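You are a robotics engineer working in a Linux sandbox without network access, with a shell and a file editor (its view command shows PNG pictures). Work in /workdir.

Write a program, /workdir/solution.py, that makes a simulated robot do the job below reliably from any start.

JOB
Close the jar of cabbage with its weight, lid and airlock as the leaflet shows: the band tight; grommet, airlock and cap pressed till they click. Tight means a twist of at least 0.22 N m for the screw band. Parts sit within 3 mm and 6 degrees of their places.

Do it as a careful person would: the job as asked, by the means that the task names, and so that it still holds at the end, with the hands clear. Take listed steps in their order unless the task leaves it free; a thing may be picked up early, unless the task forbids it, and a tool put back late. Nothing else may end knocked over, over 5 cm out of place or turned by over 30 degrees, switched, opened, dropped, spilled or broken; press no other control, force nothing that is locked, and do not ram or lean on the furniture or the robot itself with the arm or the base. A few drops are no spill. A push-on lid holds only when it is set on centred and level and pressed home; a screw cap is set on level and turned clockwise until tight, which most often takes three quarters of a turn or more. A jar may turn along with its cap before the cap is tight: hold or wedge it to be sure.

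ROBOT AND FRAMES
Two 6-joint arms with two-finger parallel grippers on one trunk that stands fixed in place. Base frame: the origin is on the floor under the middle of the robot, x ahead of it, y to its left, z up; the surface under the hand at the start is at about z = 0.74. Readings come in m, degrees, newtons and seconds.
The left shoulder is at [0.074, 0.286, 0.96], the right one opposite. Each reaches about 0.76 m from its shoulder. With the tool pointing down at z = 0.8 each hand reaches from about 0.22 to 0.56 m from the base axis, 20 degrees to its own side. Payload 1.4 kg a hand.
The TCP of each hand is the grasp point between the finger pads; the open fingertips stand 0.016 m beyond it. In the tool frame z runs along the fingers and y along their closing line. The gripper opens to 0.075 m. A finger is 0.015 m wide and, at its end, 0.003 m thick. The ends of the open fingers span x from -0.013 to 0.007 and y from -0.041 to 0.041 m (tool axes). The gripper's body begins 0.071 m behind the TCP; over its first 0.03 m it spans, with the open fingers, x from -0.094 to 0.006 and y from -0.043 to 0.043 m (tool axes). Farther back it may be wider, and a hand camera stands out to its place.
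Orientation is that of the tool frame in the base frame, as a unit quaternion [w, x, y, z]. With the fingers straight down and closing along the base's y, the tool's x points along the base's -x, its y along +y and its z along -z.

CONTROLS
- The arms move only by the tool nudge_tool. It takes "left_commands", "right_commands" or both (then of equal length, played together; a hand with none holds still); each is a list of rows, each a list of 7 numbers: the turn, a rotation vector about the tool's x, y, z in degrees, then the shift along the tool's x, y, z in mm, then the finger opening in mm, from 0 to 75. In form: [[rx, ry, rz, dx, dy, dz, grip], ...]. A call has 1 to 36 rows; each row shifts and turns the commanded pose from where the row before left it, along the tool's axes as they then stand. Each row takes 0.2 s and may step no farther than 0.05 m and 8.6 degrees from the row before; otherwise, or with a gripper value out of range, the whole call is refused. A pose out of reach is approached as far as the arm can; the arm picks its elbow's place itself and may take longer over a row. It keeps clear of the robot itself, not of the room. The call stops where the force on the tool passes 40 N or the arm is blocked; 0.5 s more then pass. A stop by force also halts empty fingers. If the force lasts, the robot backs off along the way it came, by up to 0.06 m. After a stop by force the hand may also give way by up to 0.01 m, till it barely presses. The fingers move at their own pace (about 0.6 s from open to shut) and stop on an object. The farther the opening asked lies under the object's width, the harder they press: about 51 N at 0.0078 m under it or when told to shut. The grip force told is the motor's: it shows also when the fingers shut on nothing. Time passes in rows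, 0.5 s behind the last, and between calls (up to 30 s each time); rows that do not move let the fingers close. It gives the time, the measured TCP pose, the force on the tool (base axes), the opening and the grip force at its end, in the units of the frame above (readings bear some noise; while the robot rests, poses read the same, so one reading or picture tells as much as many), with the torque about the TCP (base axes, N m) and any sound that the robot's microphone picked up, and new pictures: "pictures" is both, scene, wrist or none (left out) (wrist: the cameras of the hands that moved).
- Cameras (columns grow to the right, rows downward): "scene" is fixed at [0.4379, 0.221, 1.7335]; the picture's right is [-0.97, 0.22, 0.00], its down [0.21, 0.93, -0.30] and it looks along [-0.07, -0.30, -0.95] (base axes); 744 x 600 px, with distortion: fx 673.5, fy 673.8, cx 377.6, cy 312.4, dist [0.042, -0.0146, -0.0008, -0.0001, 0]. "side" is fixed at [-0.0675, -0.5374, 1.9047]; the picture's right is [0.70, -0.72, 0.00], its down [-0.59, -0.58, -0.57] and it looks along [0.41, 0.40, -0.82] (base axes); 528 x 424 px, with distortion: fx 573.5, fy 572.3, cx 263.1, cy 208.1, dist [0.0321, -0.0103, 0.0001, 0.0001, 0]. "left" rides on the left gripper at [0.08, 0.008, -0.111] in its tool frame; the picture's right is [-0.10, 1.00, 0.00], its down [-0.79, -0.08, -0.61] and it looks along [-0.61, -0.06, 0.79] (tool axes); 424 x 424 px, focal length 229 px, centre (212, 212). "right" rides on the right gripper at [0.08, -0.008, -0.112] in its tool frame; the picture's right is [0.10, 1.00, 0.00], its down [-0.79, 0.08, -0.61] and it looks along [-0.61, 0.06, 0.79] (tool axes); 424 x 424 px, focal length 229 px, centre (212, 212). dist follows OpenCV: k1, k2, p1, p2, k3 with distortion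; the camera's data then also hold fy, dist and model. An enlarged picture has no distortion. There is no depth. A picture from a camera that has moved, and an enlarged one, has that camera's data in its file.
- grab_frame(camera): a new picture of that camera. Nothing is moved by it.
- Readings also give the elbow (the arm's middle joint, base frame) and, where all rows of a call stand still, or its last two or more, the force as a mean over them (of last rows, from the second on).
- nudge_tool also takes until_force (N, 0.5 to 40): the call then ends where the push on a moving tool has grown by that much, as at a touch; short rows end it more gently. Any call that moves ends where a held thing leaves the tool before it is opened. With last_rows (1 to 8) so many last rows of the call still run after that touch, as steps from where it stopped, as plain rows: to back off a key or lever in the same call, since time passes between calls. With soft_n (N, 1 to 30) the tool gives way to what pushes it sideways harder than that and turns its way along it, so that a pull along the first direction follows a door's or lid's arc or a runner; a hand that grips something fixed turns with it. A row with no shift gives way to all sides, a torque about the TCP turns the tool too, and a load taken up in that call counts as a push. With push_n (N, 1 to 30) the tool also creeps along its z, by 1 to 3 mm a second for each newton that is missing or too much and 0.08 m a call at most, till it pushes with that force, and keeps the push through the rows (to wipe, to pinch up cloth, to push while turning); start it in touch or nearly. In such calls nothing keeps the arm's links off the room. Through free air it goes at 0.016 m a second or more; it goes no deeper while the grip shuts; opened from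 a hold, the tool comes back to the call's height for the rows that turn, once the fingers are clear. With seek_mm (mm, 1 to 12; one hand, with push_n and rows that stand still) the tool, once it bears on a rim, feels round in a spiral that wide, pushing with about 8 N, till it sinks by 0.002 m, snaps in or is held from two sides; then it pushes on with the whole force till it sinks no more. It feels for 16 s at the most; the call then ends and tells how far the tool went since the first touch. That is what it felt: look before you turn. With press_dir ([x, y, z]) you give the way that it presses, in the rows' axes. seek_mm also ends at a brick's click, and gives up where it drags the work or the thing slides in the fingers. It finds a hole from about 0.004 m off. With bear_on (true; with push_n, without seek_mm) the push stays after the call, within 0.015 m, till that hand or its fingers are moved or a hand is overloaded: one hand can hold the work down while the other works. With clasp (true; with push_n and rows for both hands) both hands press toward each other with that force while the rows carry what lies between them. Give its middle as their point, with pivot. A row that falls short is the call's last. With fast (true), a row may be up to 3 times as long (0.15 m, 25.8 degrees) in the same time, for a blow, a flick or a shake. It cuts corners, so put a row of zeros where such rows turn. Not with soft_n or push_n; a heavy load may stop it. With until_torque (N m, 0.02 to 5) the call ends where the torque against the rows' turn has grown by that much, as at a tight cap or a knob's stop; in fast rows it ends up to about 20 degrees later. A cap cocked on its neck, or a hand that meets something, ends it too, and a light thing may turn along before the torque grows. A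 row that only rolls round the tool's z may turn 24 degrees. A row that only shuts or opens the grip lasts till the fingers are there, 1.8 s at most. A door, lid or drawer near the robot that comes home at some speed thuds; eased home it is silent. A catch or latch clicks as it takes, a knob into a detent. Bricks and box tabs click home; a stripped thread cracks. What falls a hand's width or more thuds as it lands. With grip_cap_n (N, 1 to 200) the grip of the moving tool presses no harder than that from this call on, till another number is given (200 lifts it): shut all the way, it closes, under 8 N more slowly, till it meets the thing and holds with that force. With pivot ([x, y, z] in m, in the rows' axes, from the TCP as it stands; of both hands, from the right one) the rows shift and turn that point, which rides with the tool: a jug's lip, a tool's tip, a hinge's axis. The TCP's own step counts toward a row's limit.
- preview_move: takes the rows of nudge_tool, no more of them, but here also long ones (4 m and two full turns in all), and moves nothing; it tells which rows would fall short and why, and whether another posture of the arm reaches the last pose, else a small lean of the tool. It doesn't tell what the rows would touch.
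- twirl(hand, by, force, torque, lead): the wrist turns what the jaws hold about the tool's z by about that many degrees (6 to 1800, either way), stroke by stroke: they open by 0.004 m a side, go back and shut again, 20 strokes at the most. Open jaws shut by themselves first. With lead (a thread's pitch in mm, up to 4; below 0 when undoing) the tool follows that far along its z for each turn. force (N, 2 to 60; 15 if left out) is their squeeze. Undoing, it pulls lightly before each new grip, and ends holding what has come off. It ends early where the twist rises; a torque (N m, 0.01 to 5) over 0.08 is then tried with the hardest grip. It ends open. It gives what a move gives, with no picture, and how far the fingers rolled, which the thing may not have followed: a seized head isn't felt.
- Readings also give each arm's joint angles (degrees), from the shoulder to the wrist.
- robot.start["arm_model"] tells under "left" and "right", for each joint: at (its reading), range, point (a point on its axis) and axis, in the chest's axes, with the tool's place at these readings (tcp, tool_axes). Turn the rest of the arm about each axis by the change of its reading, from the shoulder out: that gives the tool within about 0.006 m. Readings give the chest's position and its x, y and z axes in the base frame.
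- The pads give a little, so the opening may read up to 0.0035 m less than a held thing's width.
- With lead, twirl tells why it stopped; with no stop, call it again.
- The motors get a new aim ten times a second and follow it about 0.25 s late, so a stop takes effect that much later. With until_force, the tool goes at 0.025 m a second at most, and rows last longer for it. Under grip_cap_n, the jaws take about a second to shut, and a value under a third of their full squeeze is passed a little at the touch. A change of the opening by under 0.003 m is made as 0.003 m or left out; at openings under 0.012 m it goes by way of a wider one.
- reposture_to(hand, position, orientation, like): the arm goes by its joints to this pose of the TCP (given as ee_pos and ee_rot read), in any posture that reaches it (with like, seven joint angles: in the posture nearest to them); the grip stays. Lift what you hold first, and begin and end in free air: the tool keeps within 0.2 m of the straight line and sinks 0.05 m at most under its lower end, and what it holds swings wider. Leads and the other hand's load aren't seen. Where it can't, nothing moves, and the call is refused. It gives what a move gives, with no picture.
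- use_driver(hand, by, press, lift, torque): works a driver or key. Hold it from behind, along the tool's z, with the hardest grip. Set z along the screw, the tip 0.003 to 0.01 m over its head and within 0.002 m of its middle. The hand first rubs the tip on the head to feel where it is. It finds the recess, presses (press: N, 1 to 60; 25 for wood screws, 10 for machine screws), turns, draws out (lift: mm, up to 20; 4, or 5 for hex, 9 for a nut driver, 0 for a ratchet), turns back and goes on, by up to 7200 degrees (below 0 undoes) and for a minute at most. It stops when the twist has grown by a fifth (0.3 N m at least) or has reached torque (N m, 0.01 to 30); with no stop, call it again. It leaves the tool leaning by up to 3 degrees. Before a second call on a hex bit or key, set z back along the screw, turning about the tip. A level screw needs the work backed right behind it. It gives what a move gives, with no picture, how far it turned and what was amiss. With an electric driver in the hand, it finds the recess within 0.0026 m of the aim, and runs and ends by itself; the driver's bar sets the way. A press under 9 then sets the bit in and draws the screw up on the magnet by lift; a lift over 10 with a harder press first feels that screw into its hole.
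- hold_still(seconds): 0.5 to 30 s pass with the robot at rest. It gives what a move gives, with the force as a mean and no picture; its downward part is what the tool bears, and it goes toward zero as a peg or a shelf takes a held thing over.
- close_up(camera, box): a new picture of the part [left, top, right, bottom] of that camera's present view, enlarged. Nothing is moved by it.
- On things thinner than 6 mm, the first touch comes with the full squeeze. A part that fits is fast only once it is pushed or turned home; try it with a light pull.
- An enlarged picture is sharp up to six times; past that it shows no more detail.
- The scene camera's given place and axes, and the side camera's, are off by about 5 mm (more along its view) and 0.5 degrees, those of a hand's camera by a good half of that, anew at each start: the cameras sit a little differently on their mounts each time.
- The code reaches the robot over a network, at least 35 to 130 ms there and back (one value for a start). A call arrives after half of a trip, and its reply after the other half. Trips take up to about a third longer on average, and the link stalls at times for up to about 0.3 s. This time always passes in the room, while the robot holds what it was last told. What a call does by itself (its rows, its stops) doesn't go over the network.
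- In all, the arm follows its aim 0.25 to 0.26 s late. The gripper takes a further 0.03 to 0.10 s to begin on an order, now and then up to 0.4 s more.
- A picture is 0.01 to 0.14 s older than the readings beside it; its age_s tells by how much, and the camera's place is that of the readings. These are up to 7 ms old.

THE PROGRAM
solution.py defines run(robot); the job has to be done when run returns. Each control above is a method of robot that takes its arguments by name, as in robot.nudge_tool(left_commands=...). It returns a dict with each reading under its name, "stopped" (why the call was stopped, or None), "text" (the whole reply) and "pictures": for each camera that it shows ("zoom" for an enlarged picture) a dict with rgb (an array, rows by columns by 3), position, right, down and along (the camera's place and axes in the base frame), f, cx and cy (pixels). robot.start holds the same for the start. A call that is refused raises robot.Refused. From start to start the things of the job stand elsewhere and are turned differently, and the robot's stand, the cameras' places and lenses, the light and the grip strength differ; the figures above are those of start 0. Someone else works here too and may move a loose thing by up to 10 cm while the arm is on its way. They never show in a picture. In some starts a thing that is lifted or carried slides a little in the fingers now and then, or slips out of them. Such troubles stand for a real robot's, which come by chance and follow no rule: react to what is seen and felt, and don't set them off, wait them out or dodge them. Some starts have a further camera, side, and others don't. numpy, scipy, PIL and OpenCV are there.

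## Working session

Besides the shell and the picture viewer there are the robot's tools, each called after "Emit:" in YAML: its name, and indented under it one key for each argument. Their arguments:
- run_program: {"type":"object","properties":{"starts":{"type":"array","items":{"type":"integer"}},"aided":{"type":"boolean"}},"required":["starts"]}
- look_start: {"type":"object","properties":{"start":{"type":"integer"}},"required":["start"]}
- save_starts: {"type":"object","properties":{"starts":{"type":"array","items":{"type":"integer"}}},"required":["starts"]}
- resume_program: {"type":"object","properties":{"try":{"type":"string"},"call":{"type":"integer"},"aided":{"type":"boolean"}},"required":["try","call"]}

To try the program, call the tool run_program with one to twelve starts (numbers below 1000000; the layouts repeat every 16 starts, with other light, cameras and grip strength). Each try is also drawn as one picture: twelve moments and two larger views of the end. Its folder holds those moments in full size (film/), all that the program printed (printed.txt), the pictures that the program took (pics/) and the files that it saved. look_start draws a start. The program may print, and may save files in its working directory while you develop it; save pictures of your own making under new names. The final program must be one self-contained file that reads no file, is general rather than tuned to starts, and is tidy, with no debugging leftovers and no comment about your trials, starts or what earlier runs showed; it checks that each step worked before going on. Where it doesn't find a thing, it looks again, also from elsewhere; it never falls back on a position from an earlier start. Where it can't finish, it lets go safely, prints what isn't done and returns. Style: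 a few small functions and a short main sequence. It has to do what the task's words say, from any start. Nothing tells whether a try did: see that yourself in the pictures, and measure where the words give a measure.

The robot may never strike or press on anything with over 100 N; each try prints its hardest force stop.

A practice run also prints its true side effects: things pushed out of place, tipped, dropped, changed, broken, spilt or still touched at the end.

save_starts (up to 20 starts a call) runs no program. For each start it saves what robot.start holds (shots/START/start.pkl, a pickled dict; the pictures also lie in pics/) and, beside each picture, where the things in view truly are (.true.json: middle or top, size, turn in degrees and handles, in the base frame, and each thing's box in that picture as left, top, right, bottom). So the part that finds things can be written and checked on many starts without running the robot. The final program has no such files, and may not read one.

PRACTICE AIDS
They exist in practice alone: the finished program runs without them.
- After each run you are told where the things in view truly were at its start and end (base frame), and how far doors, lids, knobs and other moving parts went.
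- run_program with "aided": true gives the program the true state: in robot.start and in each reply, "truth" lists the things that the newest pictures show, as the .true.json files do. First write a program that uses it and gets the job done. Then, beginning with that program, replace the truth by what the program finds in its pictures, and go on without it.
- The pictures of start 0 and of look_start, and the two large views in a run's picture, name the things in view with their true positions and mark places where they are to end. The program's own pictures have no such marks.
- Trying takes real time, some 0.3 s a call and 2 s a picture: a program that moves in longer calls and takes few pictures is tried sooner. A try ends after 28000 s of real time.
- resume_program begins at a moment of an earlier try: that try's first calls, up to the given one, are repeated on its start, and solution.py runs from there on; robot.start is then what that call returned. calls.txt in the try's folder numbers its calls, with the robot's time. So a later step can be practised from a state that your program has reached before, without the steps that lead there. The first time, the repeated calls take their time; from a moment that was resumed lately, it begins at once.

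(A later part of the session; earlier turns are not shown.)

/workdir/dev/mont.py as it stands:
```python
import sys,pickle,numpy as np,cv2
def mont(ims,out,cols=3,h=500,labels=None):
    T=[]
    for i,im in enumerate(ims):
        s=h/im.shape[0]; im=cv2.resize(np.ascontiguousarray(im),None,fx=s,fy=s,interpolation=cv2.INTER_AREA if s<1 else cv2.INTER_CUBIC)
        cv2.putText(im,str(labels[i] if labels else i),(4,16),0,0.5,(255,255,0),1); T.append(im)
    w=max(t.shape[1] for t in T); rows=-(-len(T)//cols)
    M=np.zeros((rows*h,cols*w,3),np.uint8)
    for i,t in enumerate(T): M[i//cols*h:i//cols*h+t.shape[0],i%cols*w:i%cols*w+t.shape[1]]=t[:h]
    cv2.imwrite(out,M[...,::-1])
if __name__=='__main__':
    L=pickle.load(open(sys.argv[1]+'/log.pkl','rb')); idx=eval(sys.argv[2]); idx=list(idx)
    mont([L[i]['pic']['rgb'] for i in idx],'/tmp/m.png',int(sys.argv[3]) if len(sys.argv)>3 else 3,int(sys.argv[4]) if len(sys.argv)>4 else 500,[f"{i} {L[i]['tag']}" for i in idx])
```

```bash
cd /workdir; cat src/f_arm.py; cat dev/r4.py; cat dev/wrap.py
```

```text
# ---------------------------------------------------------------- moving an arm

Load = namedtuple('Load', 'name pose width opening')  # a held part, its pose in the tool frame, and its grasp
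FINGERTIPS = np.array([6, 0, 16]) * MM  # between the fingers' foremost corners
LINK = 0.05  # the radius of the balls that enclose an arm's links


def hand_balls(opening):
    """Balls (x, y, z, radius) in the tool frame that enclose the gripper and its camera, with a margin."""
    balls = []
    for z in (16, 12, 8, 3, -3, -10, -19, -30, -42, -56):
        back, thick = Fingers.section(z)
        balls += [(x, s * (opening / 2 / MM + y), z, (16 - z) / 16) for s in (1, -1) for y in (0, thick)
                  for x in np.linspace(back, 6, 3 + int(-back / 14))]
    balls += [(x, y, -86, 22) for x in (-82, -57, -32, -7) for y in (-32, 0, 32)]
    balls += [(-44, 0, -120, 42), (-44, 0, -160, 42), (20, 0, -128, 16), (55, 0, -125, 16), (92, 0, -122, 26)]
    return np.array(balls) * MM


class Arm(Camera):
    """One arm with its camera: where it is told to be, where it truly is, and what it holds."""

    def __init__(self, robot, side):
        super().__init__(robot, side)
        self.side, self.other, self.clicks, self.mishaps = side, None, 0, []
        self.note(robot.start)
        self.aim, self.meant, self.grip, self.load = self.joints, self.joints, self.width, None
        self.offsets, self.lead, self.sightings = np.zeros(6), np.zeros(6), []
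        self.mount = self.told_mount = np.linalg.inv(fk(side, self.joints)) @ self.told

    def note(self, reply):
        self.reply, self.width = reply, reply[self.side + '_width']
        self.joints = ik(self.side, read_pose(reply, self.side))
        heard = reply.get('heard') or ''
        self.clicks += heard.count('snap') + heard.count('click') - heard.count('pop')

    @property
    def gripping(self):
        return self.reply[self.side + '_grip_force'] > 3 and self.width > MM

    def pose(self, q=None):
        """The true pose of the tool when the joints read q."""
        return shifted(fk(self.side, (self.joints if q is None else q) + self.offsets), self.shift)

    @property
    def goal(self):
        """Where the command means the tool to be."""
        return self.pose(self.meant)

    @property
    def tip(self):
        """The middle of the held part, or else the fingertips."""
        return carry(self.pose(), self.load.pose[:3, 3] if self.load else FINGERTIPS)

    def solve(self, T):
        return ik(self.side, shifted(T, -self.shift)) - self.offsets

    @property
    def limits(self):
        """The least and the greatest readings at which the joints are within their range, as read and in truth."""
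        return LIMITS[:, 0] - np.minimum(self.offsets, 0), LIMITS[:, 1] - np.maximum(self.offsets, 0)

    def leeway(self, q):
        """How far the joints are from their limits and the elbow from being stretched."""
        low, high = self.limits
        return np.minimum(np.minimum(q - low, high - q).min(-1), 0.6 * (q[..., 2] - 32 * RAD))

    def strength(self, q, point):
        """The greatest downward force at a point that the joints keep up without counting as blocked."""
        levers = [np.cross(F[..., :3, :3] @ axis, point - self.shift - F[..., :3, 3])[..., 2]
                  for F, axis in zip(chain(self.side, q + self.offsets), AXES)]
        leads = -np.stack(levers, -1) / STIFFNESS
        spare = np.where(leads > 0, LIMITS[:, 1] - q, q - LIMITS[:, 0])
        return (np.minimum(spare, 0.185) / (np.abs(leads) + 1e-9)).min(-1)

    def misgiving(self, q):
        """How near postures are to those in which a step has just gone wrong."""
        return sum(np.exp(-norm(q - posture) ** 2 / 0.4) for posture in self.mishaps)

    def links(self, q):
        """Centres of balls that enclose the forearm and the wrist's motors."""
        elbow, wrist, knuckle = chain(self.side, q + self.offsets)[2:5]
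        forearm = elbow[..., None, :3, 3] + np.linspace(0, 1, 5)[:, None] * (wrist - elbow)[..., None, :3, 3]
        return np.concatenate([forearm, carry(knuckle, np.outer([0, 0.06], UP))], -2) + self.shift

    def elbow_room(self, room, q):
        return room.gap(self.links(q)).min(-1) - LINK

    def balls(self, q):
        """Centres and radii of balls that enclose the arm, the hand and its load."""
        hand, load, links = hand_balls(self.grip), self.load, self.links(q)
        if load:
            hand = np.r_[hand, np.pad(carry(load.pose, SHAPES[load.name].hull[::2]), ((0, 0), (0, 1)))]
        return np.concatenate([carry(self.pose(q), hand[:, :3]), links], -2), np.r_[hand[:, 3], [LINK] * links.shape[-2]]

    def clearance(self, room, q):
        """The least gap between the arm in the postures q and all around it."""
        centres, radii = self.balls(q)
        theirs, their_radii = self.other.balls(self.other.joints)
        distance, nearest = cKDTree(theirs).query(centres, distance_upper_bound=0.17)
        return (np.minimum(room.gap(centres), distance - np.r_[their_radii, 0][nearest] - 0.025) - radii).min(-1)

    def play(self, path, pace=30 * MM, **options):
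        """Runs the command through these postures, pace a row at most. Tells whether it got to the end."""
        aims = [self.aim]
        for q in path:
            poses = fk(self.side, np.linspace(aims[-1], q, 9))
            step = 8 * np.abs([difference(A, B) for A, B in zip(poses, poses[1:])]).max(0)
            aims += list(np.linspace(aims[-1], q, 2 + int(max(norm(step[:3]) / pace, norm(step[3:]) / min(0.12, 6 * pace))))[1:])
        poses = fk(self.side, np.array(aims))
        steps = np.linalg.inv(poses[:-1]) @ poses[1:]
        rows = np.c_[rotvec(steps[:, :3, :3]) / RAD, steps[:, :3, 3] / MM, np.full(len(steps), np.clip(self.grip / MM, 0, 75))]
        for first in range(0, len(rows), 36):
            self.note(self.robot.nudge_tool(**{self.side + '_commands': rows[first:first + 36].tolist()}, **options))
            if self.reply['stopped'] or 'now the measured one' in self.reply['text']:
                self.aim, self.meant, self.lead = self.joints, self.joints, np.zeros(6)
                return False
        self.aim, self.meant = aims[-1], aims[-1] - self.lead
        return True

    def move(self, path, pace=30 * MM, **options):
        if not self.play(path, pace, **options):
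            raise Failed(f'the {self.side} arm was stopped: {self.reply["stopped"] or "out of reach"}')

    def glide(self, T, pace=8 * MM):
        """Moves the tool straight to T."""
        path = self.solve(between(self.goal, T, np.linspace(0, 1, 2 + int(norm(difference(T, self.goal)[:3]) / pace))[1:]))
        if norm(difference(T, self.pose(np.clip(path[-1], *self.limits)))[:3]) > 3 * MM:
            raise Failed(f'the {self.side} arm does not reach')
        self.move(np.clip(np.clip(path, *self.limits) + self.lead, *(LIMITS + [RAD, -RAD]).T), 1.5 * pace)

    def settle(self, T, tolerance=0.8 * MM, tries=10, push=np.inf):
        """Brings the tool to T against the joints' friction and sag, unless something pushes it up this hard."""
        self.glide(T)
        for _ in range(tries):
            error = difference(T, self.pose())
            if norm(error * [1, 1, 0.7, 0.03, 0.03, 0.03]) < tolerance or self.reply[self.side + '_force'][2] > push:
                break
            self.correct(error)
            self.glide(T)

    def correct(self, error):
        """Lets the command lead the goal by this much more, sparing the shoulder, which sticks the most."""
        J, weights = jacobian(self.side, self.joints), np.repeat([1, 0.01], 3)
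        step = np.linalg.solve(J.T * weights @ J + np.diag([0, 0.01, 0, 0, 0, 0]) + 1e-5 * np.eye(6), J.T * weights @ error)
        self.lead = np.clip(self.lead + step, -3 * RAD, 3 * RAD)

    def bear(self, poses, force, point, ahead=0.0):
        """Runs the tool through poses, but at its present height less ahead, pressing down at a point by its joints' springs."""
        path = []
        for T in poses:
            T = shifted(T, UP * ((self.pose() - T)[2, 3] - ahead))
            q, wrench = self.solve(T), -force * np.r_[UP, np.cross(point - T[:3, 3], UP)]
            path.append(q + self.lead + jacobian(self.side, q + self.offsets).T @ wrench / STIFFNESS)
        return self.play(path, 12 * MM)

    def relax(self):
        self.play([self.joints + self.lead], 10 * MM)

    def set_grip(self, opening, force=None):
        self.grip = opening
        self.play([self.aim], **({'grip_cap_n': force} if force else {}))

    def detours(self, q, toward):
        """The posture q, postures above it, behind it and beside it toward another, and a tucked one."""
        T = self.pose(q)
        directions = np.array([UP, -T[:3, 2], unit((self.pose(toward) - T)[:3, 3] * [1, 1, 0])])
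        shifts = [(50, 0, 0), (110, 0, 0), (0, 60, 0), (70, 60, 0), (180, 40, 0), (250, 100, 0), (20, 0, 85)]
        ways = self.solve(shifted(T, shifts @ directions * MM))
        return [q, *ways[self.leeway(ways) > 2 * RAD], np.r_[q[0], np.radians([-15, 85, 70, 0, 0])]]

    def route(self, room, goal):
        """The shortest way to a posture that keeps well clear of everything, or None."""
        stops = [self.detours(self.joints, goal), self.detours(goal, self.joints)]
        ends = np.array([self.joints, goal])
        tight = self.clearance(room, ends)

        @cache
        def berth(a, b):
            """The widest berth that a leg keeps, allowing for its ends being near to things."""
            postures = np.linspace(a, b, 2 + int(np.abs(np.subtract(a, b)).max() / (2 * RAD)))
            gaps, away = self.clearance(room, postures), norm(self.pose(postures)[:, None, :3, 3] - self.pose(ends)[:, :3, 3])
            return np.maximum(gaps, ((gaps[:, None] - tight + 0.15 * abs(tight) + MM) / (7 * away + 1e-6)).max(1)).min()

        ways = sorted(([ends[0], a, b, goal] for a, b in product(*stops)),
                      key=lambda way: norm(np.diff(way, axis=0) * [2, 2, 2, 1, 1, 0.5]).sum())
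        for wanted, way in product((0.035, 0.015, 0.005), ways):
            if all(berth(tuple(a), tuple(b)) > wanted for a, b in zip(way, way[1:])):
                return way[1:]

    def travel(self, room, *goals):
        """Goes to the first of these postures to which there is a clear way."""
        way = next(filter(None, (self.route(room, goal) for goal in goals)), None)
        if way is None:
            raise Failed(f'the {self.side} arm has no clear way')
        self.lead = np.zeros(6)
        self.move(np.repeat(way, 2, 0)[:-1])
        if np.abs(self.joints - self.aim).max() > 2 * RAD:
            self.aim = self.joints
            self.move(way[-1:])

    def park(self, room):
        """Gets out of the way and out of the cameras' sight; a load stays over the table."""
        rest = np.radians([25, 5, 95, 70, 0, 0] if self.load else [80, -15, 95, 70, 0, 0]) * [SIDES[self.side], 1, 1, 1, 1, 1]
        if np.abs(self.joints - rest).max() > 3 * RAD:
            self.travel(room, rest)

    def vantages(self, room, point, dips, distances):
        """Postures from which the hand's camera sees a point, and its lines of sight."""
        az, dip, distance = (v.ravel() for v in np.meshgrid(np.arange(-120, 121, 10) * RAD, np.radians(dips), distances))
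        sights = heading(az) * np.cos(dip)[:, None] - UP * np.sin(dip)[:, None]
        R = leaning(az, 68 * RAD - dip)
        q = self.solve(frame(R, point - distance[:, None] * sights - R @ self.mount[:3, 3]))
        good = np.flatnonzero(self.leeway(q) > 5 * RAD)
        good = good[self.clearance(room, q[good]) > 0.02] if len(good) else good
        return q[good], sights[good]

    def place(self, told=None):
        if told is not None:
            self.joints = ik(self.side, told @ np.linalg.inv(self.told_mount))
        return self.pose() @ self.mount

    def screens(self):
        return [(Fingers(arm.width), arm.pose()) for arm in (self, self.other)]

    def find_fingers(self):
        """Corrects the camera's place on the hand by the outline of the fingers."""
        self.set_grip(0.04)
        view = self.look(self.pose()[:3, 3], 0.04)
        T, fingers, view.screens = self.pose(), Fingers(self.width), []
        tried = sweep(view, fingers, [shifted(T, view.R[:, 2] * d * MM) for d in (-6, -3, 0, 3, 6)], 0.01)
        match = max((fit([view], fingers, S, belief(0.005, 1e-4)) for S in tried), key=lambda m: m.evidence)
        if match.share > 0.4:
            self.mount = shifted(self.mount, (T - match.pose)[:3, 3] @ T[:3, :3])

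    def find_itself(self, room):
        """Corrects the arm's pose by the boards that its camera sees from near by."""
        if self.sightings:
            self.calibrate()
        view, count = self.look().favour(COLOURS[BOARDS[0]]), len(self.sightings)
        view.screens += [(SHAPES[name], T) for name, T in room.items() if name in PARTS + ['jar']]
        doubt = 0.07 if not count else 0.03 if count < 3 else 0.01
        for name, T in room.ground().items():
            board, sight = SHAPES[name], T[:3, 3] - view.eye
            if norm(sight) < 0.5 and unit(sight)[2] < -0.4 and view.outline(board, T)[-1] > 0.45:
                turns = [turned(T, UP * a * doubt, T[:3, 3]) for a in np.linspace(-2, 2, 9)]
                tried = sweep(view, board, [shifted(S, view.R[:, 2] * d * doubt) for S in turns for d in (-0.3, 0, 0.3)], doubt)
                prior = belief(0.4 * doubt, 1.5 * doubt, 1.5 * doubt)
                match = max((fit([view], board, S, prior, slack=4 * MM) for S in tried[:3]), key=lambda m: m.evidence)
                match = fit([view], board, match.pose, prior)
                if match.share > 0.7:
                    self.sightings.append((self.joints, np.linalg.inv(self.pose()) @ match.pose, T))
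        if len(self.sightings) > count:
            self.calibrate()
            view.camera = self.place()
            self.gains = self.gains * balance(view, room)

    def calibrate(self):
        """Fits joint offsets and a shift to the sightings, those from postures like the present one counting most."""
        q, seen, true = map(np.array, zip(*self.sightings))
        spread = np.outer(0.4 + norm(q - self.joints), [2 * MM, 2 * MM, 1.2 * MM, 0.004, 0.004, 0.008])

        def misfit(x):
            T = shifted(fk(self.side, q + x[:6]), x[6:]) @ seen
            errors = np.c_[(T - true)[:, :3, 3], rotvec(T[:, :3, :3] @ np.swapaxes(true[:, :3, :3], 1, 2))]
            return np.r_[(errors / spread).ravel(), x / np.r_[np.radians([1.5, 1.5, 1.5, 5, 5, 5]), [0.02] * 3]]

        x = least_squares(misfit, np.r_[self.offsets, self.shift], loss='soft_l1').x
        self.offsets, self.shift = x[:6], x[6:]


import glob,re,sys,numpy as np,collections
np.set_printoptions(precision=1,suppress=True,linewidth=200)
D=collections.defaultdict(list);M=collections.defaultdict(list);big=[]
for d in sorted(glob.glob(f'/workdir/runs/{sys.argv[1]}_start*')):
    part=None
    for l in open(d+'/out.txt'):
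        if l.startswith('====='): part=l.split()[1]
        m=re.search(r'\[(\d+)\] register (\w+) (\S+) \[(.*)\]',l)
        if m:
            v=np.array(m[4].split(),float);D[part].append((float(m[3]),abs(v[2]),np.hypot(*v[:2])))
            if abs(v[2])>6.5 and part in('weight','ring','lid'): big.append(f'{d[-3:]}:{m[1]}:{part}:{m[3]}:{v[2]}')
        m=re.search(r'\[(\d+)\]   measure (\w+) \[(\S+), (\S+)\] .* at \[(.*)\] t(\d+) TRUE \[(.*)\] t(\d+)',l)
        if m and m[2]==part:
            e=np.array(m[5].split(),float)-np.array(m[7].split(),float);M[part].append((float(m[3]),float(m[4]),np.hypot(*e[:2]),abs(e[2]),d[-3:],m[1]))
for p in D:
    a=np.array(D[p]);m=np.array([x[:4] for x in M[p]]);lo=m[:,:2].min(1)
    print(p,'share',np.percentile(a[:,0],[2,10,50])*100,'dz',np.percentile(a[:,1],[50,90,98,100]),'| min share',np.percentile(lo,[2,10,50])*100,'exy',np.percentile(m[:,2],[50,90,100]),'ez',np.percentile(m[:,3],[50,90,100]))
print(big)
print([f'{p}:{x[4]}:{x[5]}:{x[0]}/{x[1]}:{x[2]:.0f}/{x[3]:.0f}' for p in('weight','ring','lid','band') for x in M[p] if x[2]>3 or x[3]>3])


# ================================================================ dev wrapper
import os, pickle, contextlib, traceback, sys, time, zlib
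np.set_printoptions(precision=2, suppress=True, linewidth=200)
TN={'fermenting jar':'jar','clay weight':'weight','sealing ring':'ring','pierced lid':'lid','screw band':'band','rubber grommet':'grommet','airlock body':'body','float bell':'bell','airlock cap':'cap','lid board':'lid board','airlock board':'airlock board','airlock leaflet':'leaflet'}
class Spy:
    def __init__(s, robot):
        s._r = robot; s.start = robot.start; s.Refused = robot.Refused; s.n = 0; s.truth = {}
        s._f = open('log.pkl', 'wb'); s._put('start', {}, robot.start)
    def _put(s, name, kw, r):
        e = dict(r)
        if e.get('pictures'): e['pictures'] = {k: dict(p, rgb=cv2.imencode('.png', p['rgb'])[1]) for k, p in e['pictures'].items()}
        pickle.dump((name, kw, e), s._f); s._f.flush()
        for t in r.get('truth') or []:
            if t['name'] in TN: s.truth[TN[t['name']]] = t
    def __getattr__(s, name):
        def call(**kw):
            r = getattr(s._r, name)(**kw); s.n += 1; s._put(name, kw, r)
            if r.get('stopped') or r.get('heard'): print(f'  [{s.n}] STOPPED:' if r.get('stopped') else f'  [{s.n}]', r['stopped'] or '', r.get('heard') or '')
            return r
        return call
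_main = run
def run(robot):
    global SPY
    with open('out.txt', 'w', buffering=1) as f, contextlib.redirect_stdout(f):
        SPY = Spy(robot); t0 = time.process_time()
        try: _main(SPY)
        except BaseException: traceback.print_exc(file=f)
        print('calls', SPY.n, 'cpu', round(time.process_time() - t0))
_vi = View.__init__
def _init(s, *a, **k): _vi(s, *a, **k); s.gains = a[1] if len(a) > 1 else 1; s.n = SPY.n if 'SPY' in globals() else 0
View.__init__ = _init
_fit = fit
def fit(views, shape, T, prior, slack=1.5 * MM, who=None):
    m = _fit(views, shape, T, prior, slack)
    if who not in ('polish', '<genexpr>', '<listcomp>', 'recognise') and 'SPY' in globals():
        nm = lambda sh: next((k for k, v in SHAPES.items() if v is sh), None) or ([(nm(a), b) for a, b in sh.members] if hasattr(sh, 'members') else 2 * getattr(sh, 'half', 0))
        with open('fits.pkl', 'ab') as f:
            pickle.dump((who, nm(shape), [(v.n, v.camera, [(nm(a), b) for a, b in v.screens]) for v in views], T, tuple(m)), f)
    return m
def _fmt(T0,T): return difference(T,T0)/np.repeat([MM,RAD],3)
def _trace(name,after=None,before=None):
    f=globals().get(name)
    if f is None: return
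    def safe(h,*a,**k):
        try: h and h(*a,**k)
        except Exception as e: print('trace error',name,repr(e))
    def g(*a,**k):
        safe(before,*a,**k)
        try: r=f(*a,**k)
        except Failed: _last['failed']=name;raise
        safe(after,r,*a,**k)
        return r
    globals()[name]=g
_last={}
_fit2=fit
def fit(views,shape,T,prior,slack=1.5*MM):
    m=_fit2(views,shape,T,prior,slack,who=sys._getframe(1).f_code.co_name);_last.update(m=m,T=T,views=views,shape=shape);return m
def P_(*a): print(f'  [{SPY.n}]',*a)
def tr_(name):
    t,j=SPY.truth.get(name),SPY.truth.get('jar')
    return '' if not t or not j else f"TRUE {np.round(np.array(t['centre'])*1000-np.array(j['centre'])*[1000,1000,0]-[0,0,740+SHAPES[name].height*500])} t{t['tilt']}"
def rel_(room,name): return np.round((room[name][:3,3]-room['jar'][:3,3]*[1,1,0])/MM-[0,0,740+SHAPES[name].height*500],1),f't{angle(room[name][:3,2],UP)/RAD:.0f}'
def save_(cell,tag):
    pickle.dump(([{k:v for k,v in a.__dict__.items() if k not in('robot','other','wide','load')} for a in cell.arms+cell.cameras],dict(cell.room),SPY.start,SPY.n),open(f'state_{tag}.pkl','wb'))
def _rec(r,views,room,name,spot):
    b=r[0];riv=next((x for x in r if angle(x.pose[:3,2],b.pose[:3,2])>25*RAD),b)
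    P_('recognise',name,len(views),f'sh {b.share:.2f} ev {b.evidence:.1f} riv {riv.evidence:.1f} t{angle(b.pose[:3,2],UP)/RAD:.0f}',b.pose[:2,3])
_trace('recognise',_rec)
_trace('install',None,lambda cell,name:(print('=====',name,SPY.n,'cpu',round(time.process_time())),save_(cell,name)))
_trace('locate',lambda r,cell,name:P_('located',name,*rel_(cell.room,name),tr_(name)))
_trace('match_jar',lambda m,cam,room,*a:P_('jar',round(m.share,2),(m.pose-room.stack()[1])[:2,3]/MM,*[SPY.truth['jar'][k] for k in('centre','yaw','tilt') if 'jar' in SPY.truth]))
_trace('plan',lambda m,arms,room,name:P_('NO PLAN') if m is None else P_('plan',m.arm.side,'lean',round(np.arctan2(-m.pick[2,0],-m.pick[2,2])/RAD),'w',m.width/MM,m.pick[:3,3]/MM,'value',round(m.value,2),None if m.place is None else (m.place[:3,3],m.place[:3,2])))
_trace('register',lambda r,arm,room,*a:P_('register',arm.side,round(judge(r,*room.stack())[0],2),((arm.shift-_last['shift'])/MM).round(1),'elbow',round(arm.joints[2]/RAD)),lambda arm,*a:_last.update(shift=arm.shift))
_trace('measure',lambda m,views,room,name,*a:P_('  measure',name,[round(float(judge(v,SHAPES[name],m.pose)[0]),2) for v in views],'moved',_fmt(room[name],m.pose)[:5].round(1),'at',*rel_(Room(room,**{name:m.pose}),name),tr_(name)))
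_trace('aim_at',lambda r,arm,room,name:P_('aim',name,round(_last['m'].share,2),*rel_(room,name),tr_(name)))
_trace('take',lambda r,room,name,move:P_('took',name,'width',round(move.arm.width/MM,1),move.arm.reply[move.arm.side+'_grip_force']))
_trace('lower',lambda r,arm,T,*a:P_('lowered, left',round(r/MM,1),_fmt(T,arm.pose()).round(1)))
_trace('inspect',lambda r,cell,name,*a:P_('INSPECT',name,np.round(off_seat(cell.room,name),1),tr_(name)))
_trace('pressing_pose',lambda r,*a:P_('pressing',r[0].side,'lean',round(angle(-r[1][:3,2],UP)/RAD),'most',round(r[2])))
_trace('longest_stroke',lambda r,*a:P_('stroke',r[0].arm.side,'lean',round(np.arctan2(-r[0].pick[2,0],-r[0].pick[2,2])/RAD),round(r[1]/RAD)))
_trace('turn_stroke',lambda r,arm,start,axis,stroke,tw:P_('turned',round(r/RAD),np.array(tw[-6:]),'off',_fmt(turned(start,-r*UP,axis),arm.pose())[:3].round(1)))
_bear=Arm.bear
def _b(s,poses,force,point,ahead=0.):
    r=_bear(s,poses,force,point,ahead)
    with open('bear.txt','a') as f: print(SPY.n,sys._getframe(1).f_code.co_name,force,r,_fmt(poses[-1],s.pose()).round(1),s.reply[s.side+'_force'],s.reply[s.side+'_ft_torque'],round(s.width/MM,1),s.reply.get('heard') or '',file=f)
    return r
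Arm.bear=_b
if os.path.exists('/workdir/dev/resume.txt'):
    _path,_part,*_parts=open('/workdir/dev/resume.txt').read().split()
    def survey(cell):
        A,R,start,n=pickle.load(open(f'/workdir/runs/{_path}/state_{_part}.pkl','rb'))
        for a,d in zip(cell.arms+cell.cameras,A): a.__dict__.update(d)
        cell.room.update(R);SPY.n=n;open('first.txt','w').write(str(n))
    def warm_up(arm,room): pass
    _ci=Cell.__init__
    def _c(s,robot): robot.start=pickle.load(open(f'/workdir/runs/{_path}/state_{_part}.pkl','rb'))[2];_ci(s,robot)
    Cell.__init__=_c
    _install=install
    def install(cell,name):
        if name in _parts if _parts else PARTS.index(name)>=PARTS.index(_part): _install(cell,name)
```

```bash
cd /workdir; cat src/e_room.py
```

```text
# ---------------------------------------------------------------- what stands where

class Room(dict):
    """The known poses of the things, by name."""

    def gap(self, P):
        """How far points are from the table, the things on it and the robot's stand."""
        gap = np.minimum(P[..., 2] - TABLE, box_gap(P - [0, 0, 0.6], np.array([0.14, 0.45, 0.31])))
        for name, T in self.items():
            near = norm(P - T[:3, 3]) < SHAPES[name].size + 0.07
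            gap[near] = np.minimum(gap[near], SHAPES[name].gap(carry(np.linalg.inv(T), P[near])))
        return gap

    def without(self, name):
        return Room({other: T for other, T in self.items() if other != name})

    def ground(self):
        return Room({name: self[name] for name in BOARDS if name in self})

    def fixtures(self):
        """The room without the parts that lie about."""
        return Room({name: T for name, T in self.items() if name not in PARTS or name in self.stacked()})

    def level(self, P):
        """The height of the table or board under points; a board's brink counts as table."""
        level = np.full(P.shape[:-1], TABLE)
        for name, T in self.ground().items():
            level[np.abs(carry(np.linalg.inv(T), P)[..., :2]).max(-1) < SHAPES[name].half[0] - 4 * MM] += Board.height
        return level

    def stacked(self):
        """The names of the jar and of the parts on it."""
        return [name for name, T in self.items() if name == 'jar' or name in PARTS and T[2, 3] > TABLE + 0.12
                and norm((T - self['jar'])[:2, 3]) < 0.03]

    def stack(self):
        """The jar with the parts on it as one shape, and its pose, which is at the top one's middle."""
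        names = self.stacked()
        top = frame(p=np.r_[self['jar'][:2, 3], max(TABLE + 0.15, *(self[name][2, 3] for name in names))])
        return Stack([(SHAPES[name], np.linalg.inv(top) @ self[name]) for name in names]), top

    def props(self, name, T):
        """How many other things a part touches, the table counted in."""
        P = carry(T, SHAPES[name].hull)
        gaps = [SHAPES[other].gap(carry(np.linalg.inv(S), P)) for other, S in self.items() if other != name]
        return sum(gap.min() < 4 * MM for gap in gaps + [P[:, 2] - TABLE])

    def rested(self, name, T, eye):
        """The pose, moved along the line of sight till the thing lies on the table or on a board."""
        shape, down = SHAPES[name], unit(T[:3, 3] - eye)
        if name not in PARTS:
            return shifted(T, down * (TABLE + shape.height / 2 - T[2, 3]) / down[2])
        hull = shape.hull
        if name in ('grommet', 'body') and T[2, 2] > 0.98 and self.without('lid board').level(T[None, :3, 3]) > TABLE:
            hull = hull[norm(hull[:, :2]) > shape.bulk[0, 0] + MM]
        steps = np.arange(-0.04, 0.04, 0.25 * MM)
        P = carry(T, hull) + steps[:, None, None] * down
        free = (P[..., 2] > self.level(P)).all(1)
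        landings = steps[:-1][free[:-1] & ~free[1:]]
        return shifted(T, down * min(landings, key=abs, default=0))


def silhouette(view, X):
    mask = np.zeros(view.rgb.shape[:2], np.uint8)
    return cv2.fillConvexPoly(mask, cv2.convexHull(np.clip(view.pixel(X), -9999, 9999).astype(np.int32)), 1) > 0


def balance(view, room):
    """The gains that make the boards in view look like WOOD."""
    tops = [silhouette(view, carry(room[b], SHAPES[b].hull)) for b in BOARDS if b in room]
    pixels = view.rgb[np.any(tops, 0) & (likeness(view.rgb, COLOURS[BOARDS[0]], 0.08) > 0.3)] if tops else []
    return WOOD / np.median(pixels, 0) if len(pixels) > 300 else np.ones(3)


def plain(view, region, tolerance):
    """How near each pixel is to the commonest colour of a region, in light or shade."""
    return likeness(view.rgb, np.median(view.rgb[region], 0) * np.array([[0.3], [1.1]]), tolerance)


def spots(view, room, name):
    """Points on the table where the colour of a thing stands out, the likeliest first."""
    shape, far = SHAPES[name], 0.9 if name == 'leaflet' else 0.78
    area = silhouette(view, np.array([[x, y, TABLE] for x in (0.15, far) for y in (-0.6, 0.6)]))
    if not area.any():
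        return
    background = plain(view, area, 0.04)
    _, labels, sizes, _ = cv2.connectedComponentsWithStats(cv2.erode(np.uint8(background > 0.4), np.ones((3, 3))))
    large = np.isin(labels, 1 + np.flatnonzero(sizes[1:, 4] > 0.2 * sizes[1:, 4].max(initial=0)))
    if large.any():
        area &= cv2.fillConvexPoly(np.zeros(area.shape, np.uint8), cv2.convexHull(cv2.findNonZero(np.uint8(large))), 1) > 0
    for other, T in room.items():
        covered = silhouette(view, carry(T, SHAPES[other].hull * 1.08))
        if other in BOARDS and name not in BOARDS and covered.any():
            background = np.maximum(background, plain(view, covered, 0.025) * cv2.dilate(np.uint8(covered), np.ones((7, 7))))
        elif other != name:
            area &= ~covered
    width = (0.04 if name == 'jar' else shape.size) * view.scale(np.array([0.45, 0, TABLE]))
    score = area * likeness(view.rgb, COLOURS[name], 0.045 if name in PARTS else 0.07) * (1 - background)
    score = cv2.GaussianBlur(np.float32(score), (0, 0), 0.45 * width)
    while score.max() > 0.06:
        u = np.unravel_index(score.argmax(), score.shape)[::-1]
        yield view.at_height(np.array(u, float), TABLE + (0.018 if name in PARTS else shape.height / 2))
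        cv2.circle(score, tuple(map(int, u)), int(1.5 * width), 0, -1)


def attitudes(name):
    """The orientations in which a thing may be found."""
    if name not in PARTS:
        return rot(np.outer({'jar': [0], 'leaflet': np.arange(-60, 61, 2)}.get(name, np.arange(0, 90, 2)), UP) * RAD)
    tilts = np.linspace(0, np.pi, 2 * int(np.clip(SHAPES[name].size / 0.0035, 5, 10)) + 1)
    axes = [np.sin(t) * heading(az) + np.cos(t) * UP for t in tilts
            for az in np.linspace(0, 2 * np.pi, 1 + int(2 * len(tilts) * np.sin(t)), endpoint=False)]
    return posed(np.zeros(3), np.array(axes))[:, :3, :3]


def end_evidence(view, T):
    """How well the end of the bell that a view shows suits a pose, -1 to 1: only the closed end is evenly shaded."""
    facing = unit(view.eye - T[:3, 3]) @ T[:3, 2]
    X = carry(T, np.concatenate([r * MM * heading(np.arange(16) * np.pi / 8) for r in (2, 4.5, 7)]))
    X += np.sign(facing) * T[:3, 2] * SHAPES['bell'].height / 2
    if abs(facing) < 0.35 or hidden(X, view.eye, view.screens).mean() > 0.1:
        return 0.0
    low, high = np.percentile(cv2.remap(view.rgb, np.float32(view.pixel(X))[None], None, cv2.INTER_LINEAR).mean(2) + 5, [10, 90])
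    return np.sign(facing) * np.clip((0.45 - np.log(high / low)) / 0.2, -1, 1)


def polish(views, room, name, poses):
    """Fits a resting part to views that show it at these poses, and marks down poses in which it would hardly stay.

    The share is that of the last view."""
    shape, T = SHAPES[name], poses[0]
    poses = [room.rested(name, S, view.eye) for view, S in zip(views, poses)]
    views, T = [view.showing(S, poses[0]) for view, S in zip(views, poses)], poses[0]
    if abs(T[2, 2]) < 0.999:
        T = fit(views, shape, T, belief(0.006, 0.2, axis=T[:3, 2]), slack=2 * MM).pose
    axis, sway, tilt = T[:3, 2], 0.1, angle(T[:3, 2], UP) / RAD
    rest = min(RESTS[name], key=lambda r: abs(r - tilt))
    if abs(rest - tilt) < 13:
        axis, sway = unit(axis * [1, 1, 0]) * np.sin(rest * RAD) + UP * np.cos(rest * RAD), 0.02 if rest % 180 else 0.005
    T = room.rested(name, posed(T[:3, 3], axis), views[0].eye)
    prior = belief([0.01, 0.01, 0.001], sway, axis=axis)
    matches = [fit([view], shape, sweep(view, shape, [T], 2.5 * MM, 0.2)[0], prior, slack=0.8 * MM) for view in views]
    match = matches[0]
    if len(views) > 1:
        match = fit([view.showing(m.pose, match.pose) for view, m in zip(views, matches)], shape, match.pose, prior, slack=0.8 * MM)
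    if sway < 0.1:
        odds = 0.9 if rest > 90 else 1.0
    else:
        odds = 0.8 if room.props(name, match.pose) > 1 else 0.4
    ends = sum(end_evidence(view, m.pose) * m.share for view, m in zip(views, matches) if name == 'bell')
    return Match(match.pose, matches[-1].share, match.evidence - (1 - odds) * abs(match.evidence) + 1.2 * ends)


def recognise(views, room, name, spot):
    """The poses of a thing near a spot that suit the views, the best first."""
    shape = SHAPES[name]
    for view in views:
        if name == 'leaflet':
            view.rgb = cv2.morphologyEx(view.rgb, cv2.MORPH_CLOSE, np.ones((9, 9)))
        if name not in ('body', 'jar'):
            view.favour(COLOURS[name])
    scores, found = zip(*[slide(view, shape, frame(attitudes(name), spot), min(0.9 * shape.size, 0.15)) for view in views])
    options = np.swapaxes(found, 0, 1)[np.argsort(-np.sum(scores, 0))]
    tried = [poses for poses in options if abs(poses[0, 2, 2]) > 0.999 and name in PARTS]
    for poses in options[:80]:
        if len(tried) < (14 if name in PARTS else 4) and all(norm(difference(poses[0], S[0]) * np.repeat([250, 3], 3)) > 1 for S in tried):
            tried.append(poses)
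    if name in PARTS:
        matches = [polish(views, room, name, poses) for poses in tried]
    else:
        prior = belief([0.02, 0.02, 0.015 if name in BOARDS else 1e-3], 1e-4, 1e-4 if name == 'jar' else 0.1)
        matches = [fit(views, shape, room.rested(name, poses[0], views[0].eye), prior, slack=shape.step) for poses in tried]
    return sorted(matches, key=lambda match: -match.evidence)


class Camera:
    """A fixed camera, with what is known of the error in its place and of its colour cast."""

    def __init__(self, robot, name):
        self.robot, self.name, self.wide = robot, name, View(robot.start['pictures'][name])
        self.told, self.shift, self.gains = self.wide.camera, np.zeros(3), np.ones(3)

    def place(self, told=None):
        return shifted(self.told, self.shift)

    def screens(self):
        return []

    def sees(self, point):
        self.wide.camera = self.place()
        return self.wide.box(point, 0.03) is not None

    def look(self, centre=None, radius=None):
        """A picture of a ball of space, or of all that the camera sees."""
        self.wide.camera = self.place()
        box = [0, 0, *self.wide.extent.tolist()] if centre is None else self.wide.box(centre, radius)
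        if box is None:
            raise Failed(f'the place is out of the {self.name} camera\'s sight')
        view = View(self.robot.close_up(camera=self.name, box=box)['pictures']['zoom'], self.gains)
        view.camera = self.place(view.camera)
        view.screens = self.screens()
        return view

    def look_at(self, room, name, margin=8 * MM):
        """A picture of one thing (of the jar, its upper end), with the others as screens."""
        centre, radius = room[name][:3, 3], SHAPES[name].size + margin
        if name == 'jar':
            centre, radius = centre + 0.045 * UP, 0.055 + margin
        view = self.look(centre, radius)
        view.screens += [(SHAPES[other], T) for other, T in room.items() if other not in (name, 'leaflet')
                         and norm(np.cross(T[:3, 3] - centre, unit(view.eye - centre))) < radius + SHAPES[other].size]
        return view
```

```bash
cd /workdir; python3 dev/r4.py 041; python3 dev/r4.py 033; sed -n '/===== weight/,$p' runs/041_start99/out.txt | head -50 | cut -c1-170
```

```text
weight share [41.2 47.  54. ] dz [0.2 1.  2.1 9.9] | min share [29.9 51.  63. ] exy [0.6 1.2 2.9] ez [1.2 1.9 9.9]
ring share [48. 50. 57.] dz [0.1 1.  1.7 3.8] | min share [34.4 68.8 80. ] exy [0.7 1.  1.2] ez [0.6 1.1 1.4]
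lid share [51.  54.6 65. ] dz [0.1 0.9 1.7 3. ] | min share [51.6 67.  73. ] exy [0.6 1.2 2.7] ez [ 0.3  0.5 18.6]
band share [48. 51. 60.] dz [0.2 1.7 2.5 3.9] | min share [51.  60.4 73. ] exy [0.4 1.1 1.8] ez [0.6 1.2 1.4]
grommet share [45.  59.7 70. ] dz [0.2 0.9 2.8 3.5] | min share [43.2 72.3 82. ] exy [ 0.5  0.9 10.4] ez [0.6 1.  1.9]
body share [49.7 59.  73. ] dz [0.2 1.5 2.6 3.7] | min share [36. 50. 61.] exy [  0.6   1.1 247.4] ez [  0.3   1.  193. ]
bell share [61.7 64.  72.5] dz [0.2 0.9 1.7 3.4] | min share [54. 57. 65.] exy [0.6 1.1 1.6] ez [0.5 0.9 1.2]
cap share [56.8 65.7 73. ] dz [0.3 1.3 2.  3.7] | min share [71.  76.  84.5] exy [0.5 0.9 1.2] ez [0.5 0.9 1.4]
['t99:91:weight:0.43:9.9']
['weight:t99:91:0.27/0.81:3/10', 'weight:t99:109:0.22/0.83:2/9', 'weight:t99:126:0.34/0.5:2/4', 'lid:t98:308:0.33/0.4:3/19']
weight share [45.9 49.  56.5] dz [0.2 1.1 1.8 4. ] | min share [39.5 53.7 64. ] exy [0.5 1.  3.8] ez [ 1.2  2.3 11.7]
ring share [49.  51.7 59. ] dz [0.2 1.4 2.3 3.2] | min share [49.7 65.4 77. ] exy [0.5 1.2 1.7] ez [0.9 1.9 2.9]
lid share [37. 39. 62.] dz [ 0.3  3.4 10.5 11.8] | min share [26.3 35.  72. ] exy [  0.6   2.1 473.4] ez [  0.7   6.5 901.1]
band share [43.  50.1 59. ] dz [0.4 1.9 3.7 5.8] | min share [35.6 64.  76. ] exy [0.2 0.9 1.7] ez [0.9 1.9 2.9]
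grommet share [54.2 59.  71. ] dz [ 0.2  1.6  2.9 13.7] | min share [20.4 33.  77. ] exy [  0.7   2.7 435.4] ez [  0.6   3.2 905.4]
body share [52.9 59.  71. ] dz [0.2 1.4 2.6 3.8] | min share [53. 58. 65.] exy [0.6 1.  1.5] ez [0.5 1.2 2.1]
bell share [60. 64. 73.] dz [0.2 0.6 1.4 2.3] | min share [52.3 57.  65. ] exy [0.9 1.5 1.9] ez [0.6 1.5 2. ]
cap share [51.5 58.3 72. ] dz [0.3 1.2 1.9 6.2] | min share [61.2 68.1 83. ] exy [0.8 1.3 1.5] ez [0.7 1.6 1.7]
['t86:447:lid:0.42:11.8', 't86:450:lid:0.37:10.2', 't86:626:lid:0.41:11.3', 't86:646:lid:0.39:10.6', 't86:703:lid:0.38:8.7', 't86:706:lid:0.44:8.0', 't86:720:lid:0.38:-7.4', 't86:788:lid:0.34:11.6', 't86:879:lid:0.43:8.4']
['weight:t81:135:0.34/0.42:2/12', 'weight:t86:200:0.44/0.44:4/11', 'weight:t88:167:0.46/0.46:1/10', 'weight:t90:124:0.4/0.52:1/11', 'lid:t86:450:0.18/0.6:0/8', 'lid:t86:548:0.31/0.48:2/4', 'lid:t86:562:0.47/0.49:13/31', 'lid:t86:574:0.42/0.43:17/48', 'lid:t86:646:0.3/0.48:9/10', 'lid:t86:707:0.25/0.42:4/6', 'lid:t86:724:0.29/0.37:1/6', 'lid:t86:792:0.41/0.48:1/10', 'lid:t86:807:0.68/0.29:0/7', 'lid:t86:880:0.27/0.42:3/9', 'lid:t86:896:0.3/0.35:2/6', 'lid:t88:276:0.39/0.44:473/901', 'lid:t88:276:0.36/0.35:473/893']
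===== weight 53 cpu 34
  [54] jar 0.45 [-2.22 -6.02] [0.417, -0.059, 0.821] 156.0 0
  [56] jar 0.49 [-2.25 -5.59] [0.417, -0.059, 0.821] 156.0 0
  [57] jar 0.34 [-37.05 -62.25] [0.417, -0.059, 0.821] 156.0 0
  [63] recognise weight 2 sh 0.83 ev 2.5 riv 0.7 t0 [0.39 0.05]
  [63] located weight [-14.8 119.4  18.2] t0 TRUE [-16. 114.  17.] t0
  [63] plan right lean 18 w 14.0 [-0.66 -0.73 18.74] value 2.33 None
  [69] aim weight 0.81 [-14.4 120.5  16.9] t1 TRUE [-16. 114.  17.] t0
  [85] took weight width 12.8 25.1
  [87] register right 0.62 [-2.8 -3.1 -0.9] elbow 79
  [90] register right 0.62 [-0.8 -0.1  0.4] elbow 79
  [91] register left 0.43 [-9.9  0.4  9.9] elbow 120
  [91]   measure weight [0.27, 0.81] moved [-3.6 -0.2 10.7 -0.1 -1.6] at [ -8.8  -3.1 180.9] t1 TRUE [ -6.  -4. 171.] t0
  [108] register right 0.6 [-0.3  0.3  0.6] elbow 78
  [109] register left 0.41 [-0.9  0.6  0.2] elbow 120
  [109]   measure weight [0.22, 0.83] moved [ 1.  -0.1 -0.9 -0.1 -1.4] at [  0.2   0.  165.7] t1 TRUE [  2.   0. 157.] t1
  [122] lowered, left 5.7 [-0.8  0.6  7.1 -0.1  0.4  0. ]
  [125] register left 0.39 [-0.4  0.4 -0. ] elbow 120
  [126] register right 0.41 [-0.7  0.1  1.4] elbow 77
  [126]   measure weight [0.31, 0.69] moved [ 0.3 -0.4  2.9 -1.4 -0.6] at [  0.3  -0.4 139.8] t2 TRUE [  1.   0. 137.] t0
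  [126]   measure weight [0.34, 0.5] moved [ 0.1 -1.3  4.7 -2.8  3. ] at [  0.1  -1.3 141.5] t4 TRUE [  1.   0. 137.] t0
weight: the weight is not seen on the jar
  [133] jar 0.49 [ 0.1  -0.09] [0.417, -0.059, 0.821] 156.0 0
  [136] recognise weight 1 sh 0.44 ev 0.2 riv 0.1 t71 [0.34 0.09]
  [137] recognise weight 1 sh 0.37 ev 0.1 riv 0.1 t77 [0.33 0.09]
  [138] recognise weight 1 sh 0.34 ev 0.1 riv -0.0 t34 [0.35 0.23]
  [139] recognise weight 1 sh 0.40 ev 0.2 riv 0.2 t169 [0.43 0.19]
  [140] recognise weight 1 sh 0.32 ev 0.0 riv -0.2 t61 [ 0.5  -0.23]
  [144] recognise weight 2 sh 0.40 ev 0.4 riv 0.3 t11 [0.33 0.06]
  [149] recognise weight 2 sh 0.56 ev 0.5 riv 0.5 t163 [0.43 0.19]
  [152] recognise weight 3 sh 0.48 ev 0.2 riv 0.1 t161 [0.43 0.19]
  [155] recognise weight 4 sh 0.43 ev 0.3 riv 0.0 t163 [0.43 0.19]
  [155] located weight [ 17.  257.6  -5.7] t163 TRUE [  1.   0. 137.] t0
  [155] NO PLAN
weight: no fingertip gets there
  [159] jar 0.49 [-0.03  0.14] [0.417, -0.059, 0.821] 156.0 0
  [164] recognise weight 2 sh 0.41 ev 0.4 riv 0.1 t83 [0.43 0.19]
  [167] recognise weight 1 sh 0.43 ev 0.2 riv 0.1 t70 [0.34 0.09]
  [168] recognise weight 1 sh 0.45 ev 0.3 riv 0.1 t69 [0.33 0.09]
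  [169] recognise weight 1 sh 0.28 ev -0.1 riv -0.1 t145 [0.37 0.17]
  [170] recognise weight 1 sh 0.39 ev 0.2 riv 0.1 t180 [0.43 0.19]
  [171] recognise weight 1 sh 0.25 ev -0.1 riv -0.2 t60 [ 0.5  -0.23]
  [175] recognise weight 2 sh 0.55 ev 0.5 riv 0.2 t78 [0.34 0.08]
  [178] recognise weight 3 sh 0.40 ev 0.4 riv 0.4 t0 [0.33 0.07]
  [181] recognise weight 4 sh 0.37 ev 0.6 riv 0.6 t0 [0.33 0.07]
  [181] located weight [-76.6 141.7  18.1] t0 TRUE [  1.   0. 137.] t0
  [181] NO PLAN
  [181] pressing left lean 18 most 10
weight: the weight is not where it was
  [188] jar 0.5 [0.01 0.15] [0.417, -0.059, 0.821] 156.0 0
```

```bash
cd /workdir; cat dev/lib.py; cat dev/g1.py dev/g2.py | head -80
```

```text
import glob,pickle,sys,json,time,os
for _f in sorted(glob.glob('/workdir/src/*.py')): exec(compile(open(_f).read(),_f,'exec'))
sys.path.insert(0,'/workdir/dev')
from mont import mont
np.set_printoptions(precision=2,suppress=True,linewidth=200)
TN={'fermenting jar':'jar','clay weight':'weight','sealing ring':'ring','pierced lid':'lid','screw band':'band','rubber grommet':'grommet','airlock body':'body','float bell':'bell','airlock cap':'cap','lid board':'lid board','airlock board':'airlock board','airlock leaflet':'leaflet'}
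def truth(n):
    t={}
    for k in (n%16,n%16+16):
        for f in glob.glob(f'/workdir/shots/{k}/pics/*.true.json'):
            t.update({TN[x['name']]:x for x in json.load(open(f))['things'] if x['name'] in TN})
    return t
def overlay(v,items,crop=None,z=1,gamma=0.7):
    im=cv2.resize((255*(v.rgb/255.)**gamma).astype(np.uint8),None,fx=z,fy=z,interpolation=cv2.INTER_CUBIC)
    for sh,T in items:
        X,u,n,w,_=v.outline(sh,T)
        for p,k in zip((u+.5)*z-.5,w): cv2.circle(im,tuple(np.round(p*16).astype(int)),10,(0,255,0) if k>=1 else (255,0,255),-1,cv2.LINE_AA,4)
    if crop:
        sh,T=items[0];r=sh.size*v.scale(T[:3,3])*crop*z;c=v.pixel(T[:3,3])*z
        im=cv2.warpAffine(im,np.array([[1,0,int(r-c[0])],[0,1,int(r-c[1])]],float),(int(2*r),int(2*r)))
    return im
def grid(v,T,R,H,k=8,gamma=.7):
    a=T[:3,2];e=unit(np.cross(a,v.eye-T[:3,3]));r,h=np.meshgrid(np.arange(-R*k,R*k)/k,np.arange((H+5)*k,-5*k,-1)/k)
    u=v.pixel(T[:3,3]+(r[...,None]*e+(h[...,None]-H/2)*a)*MM).astype(np.float32)
    im=cv2.remap((255*(v.rgb/255)**gamma).astype(np.uint8),u,None,cv2.INTER_CUBIC)
    for hh in range(0,int(H)+5,5):
        y=int((H+5-hh)*k);cv2.putText(im,str(hh),(0,y+4),0,.4,(255,255,0))
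        for rr in range(-int(R//5)*5,int(R),5): cv2.circle(im,(int((R+rr)*k),y),1,(255,0,0),-1)
    return im
def sub(f,a,b):
    s=open(f).read();assert a in s,(f,a);open(f,'w').write(s.replace(a,b))
def dots(v,sh,T,crop=1.25,size=330,more=()):
    z=size/(2*crop*sh.size*v.scale(T[:3,3]));c=v.pixel(T[:3,3]);A=np.array([[z,0,size/2-c[0]*z],[0,z,size/2-c[1]*z]])
    im=cv2.warpAffine(np.clip(255*(v.rgb/255)**.8,0,255).astype(np.uint8),A,(size,size),flags=cv2.INTER_CUBIC)
    for sh,T in [(sh,T),*more]:
      X,u,n,w,_=v.outline(sh,T)
      if len(X)==0: continue
      sp=max(.13*sh.step*v.scale(T[:3,3]),1);o,s=v.crossings(u,n,int(2.5*sp)+2);m=(s*np.exp(-.5*(o/sp)**2)).max(1)
      for p,k in zip(u@A[:,:2].T+A[:,2],m): cv2.circle(im,tuple(np.round(p*16).astype(int)),20,(int(255*(1-k)),int(255*k),0),-1,cv2.LINE_AA,4)
    return im
def load(run):
    L=[];f=open(f'/workdir/runs/{run}/log.pkl','rb')
    while True:
        try: e=pickle.load(f)
        except Exception: return L
        for p in (e[2].get('pictures') or {}).values(): p['rgb']=cv2.imdecode(p['rgb'],1)
        L.append(e)
def shape_of(k): return SHAPES[k] if isinstance(k,str) else Stack([(shape_of(a),b) for a,b in k]) if isinstance(k,list) else Fingers(k)
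def fits(run):
    L=load(run);out=[];f=open(f'/workdir/runs/{run}/fits.pkl','rb');sh=shape_of
    first=int(open(f'/workdir/runs/{run}/first.txt').read()) if os.path.exists(f'/workdir/runs/{run}/first.txt') else 0
    while True:
        try: who,name,V,T,m=pickle.load(f)
        except EOFError: return out
        views=[]
        for n,C,S in V:
            v=View(L[n-first][2]['pictures']['zoom']);v.camera=C;v.screens=[(sh(a),b) for a,b in S];v.n=n;views.append(v)
        out.append((who,name,views,T,Match(*m)))
def state(path):
    A,R,start,n=pickle.load(open(path,'rb'))
    class Rb: pass
    r=Rb();r.start=start
    arms=[Arm(r,s) for s in('right','left')];arms[0].other,arms[1].other=arms[1],arms[0]
    for a,d in zip(arms,A): a.__dict__.update(d)
    return arms,Room(R)
def show(run,pick=lambda who,name,n:True,size=330,cols=4,crop=1.3):
    ims=[];lab=[]
    for who,name,V,T,m in fits(run):
        nm=name if isinstance(name,str) else 'stack' if isinstance(name,list) else 'fingers'
        if pick(who,nm,V[0].n):
            for v in V: ims.append(dots(v,shape_of(name),m.pose,crop=crop,size=size));lab.append(f'{v.n} {who} {nm} {m.share:.2f}')
    mont(ims,'/tmp/m.png',cols,size,lab)
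def dataset(n):
    run=os.path.basename(glob.glob(f'/workdir/runs/0[23][90]_start{n}')[0]);L=load(run)
    room,surveyed,tr,d,data=pickle.load(open(f'/workdir/runs/{run}/views.pkl','rb'));out={}
    for k,V in data.items():
        out[k]=[]
        for i,C,g,S in V:
            v=View(L[i][2]['pictures']['zoom'],g);v.camera=C;v.screens=[(shape_of(a),b) for a,b in S];v.n=i;out[k].append(v)
    return Room(room),out,{TN[t['name']]:t for t in L[0][2]['truth']},L
exec(open('/workdir/dev/lib.py').read());cv2.setNumThreads(1)
C=pickle.load(open('/workdir/dev/reg.pkl','rb'))
def mk(c):
    run,n,rgb,cam,f,ctr,scr,st,nom,m=c
    v=View.__new__(View);v.rgb=np.float32(rgb);v.camera=cam;v.f=f;v.centre=ctr;v.screens=[(shape_of(a),b) for a,b in scr]
    v.extent=np.array(v.rgb.shape[1::-1]);v.tint=np.ones_like(v.rgb[...,0]);v.maps={};v.n=n
    return v,shape_of(st),nom,Match(*m)
if __name__=='__main__':
    out=[]
    part=int(sys.argv[1])
    for i,c in enumerate(C):
        if i%2!=part: continue
        v,stack,T,m0=mk(c);t0=time.time()
        cands=[]
        for reach in (0.018,0.007):
            tried=sweep(v,stack,[shifted(T,unit(T[:3,3]-v.eye)*d*reach) for d in (-0.6,-0.3,0,0.3,0.6)],reach,0.3)
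            cands+=[(f'{reach}:{k}',fit([v],stack,S,belief(0.005,0.01))) for k,S in enumerate(tried)]
        cands.append(('nom',fit([v],stack,T,belief(0.005,0.01),slack=3*MM)))
        out.append((i,[(k,tuple(m)) for k,m in cands],time.time()-t0))
    pickle.dump(out,open(f'/tmp/g1_{part}.pkl','wb'))
exec(open('/workdir/dev/g1.py').read().split("if __name__")[0])
R=sorted(pickle.load(open('/tmp/g1_0.pkl','rb'))+pickle.load(open('/tmp/g1_1.pkl','rb')),key=lambda r:r[0])
print('time',np.mean([r[2] for r in R]))
S=[]
for i,c,_ in R:
    T=C[i][8];m0=Match(*C[i][9]);ms=[(k,Match(*m)) for k,m in c]
    sh=lambda m:(m.pose-T)[:3,3]/MM
    b=max(ms,key=lambda km:km[1].evidence)
    p=max(ms,key=lambda km:km[1].evidence-0.5*(norm(sh(km[1]))/8)**2)
    S.append((norm(sh(m0)),norm(sh(p[1])),m0.share,p[1].share,p[1].evidence))
    if norm(sh(p[1])-sh(m0))>2 or norm(sh(p[1])-sh(b[1]))>2 or norm(sh(p[1]))>10 or p[1].share<.5:
        print(i,C[i][0],C[i][1],len(C[i][7]),f'dip{np.degrees(np.arcsin(unit(C[i][3][:3,3]-T[:3,3])[2])):.0f}','old',sh(m0).round(0),f'{m0.share:.2f} {m0.evidence:.1f}','| ev',b[0],sh(b[1]).round(0),f'{b[1].share:.2f} {b[1].evidence:.1f}','| pr',p[0],sh(p[1]).round(0),f'{p[1].share:.2f} {p[1].evidence:.1f}')
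print(np.percentile(S,[5,25,50,75,95],axis=0))
```

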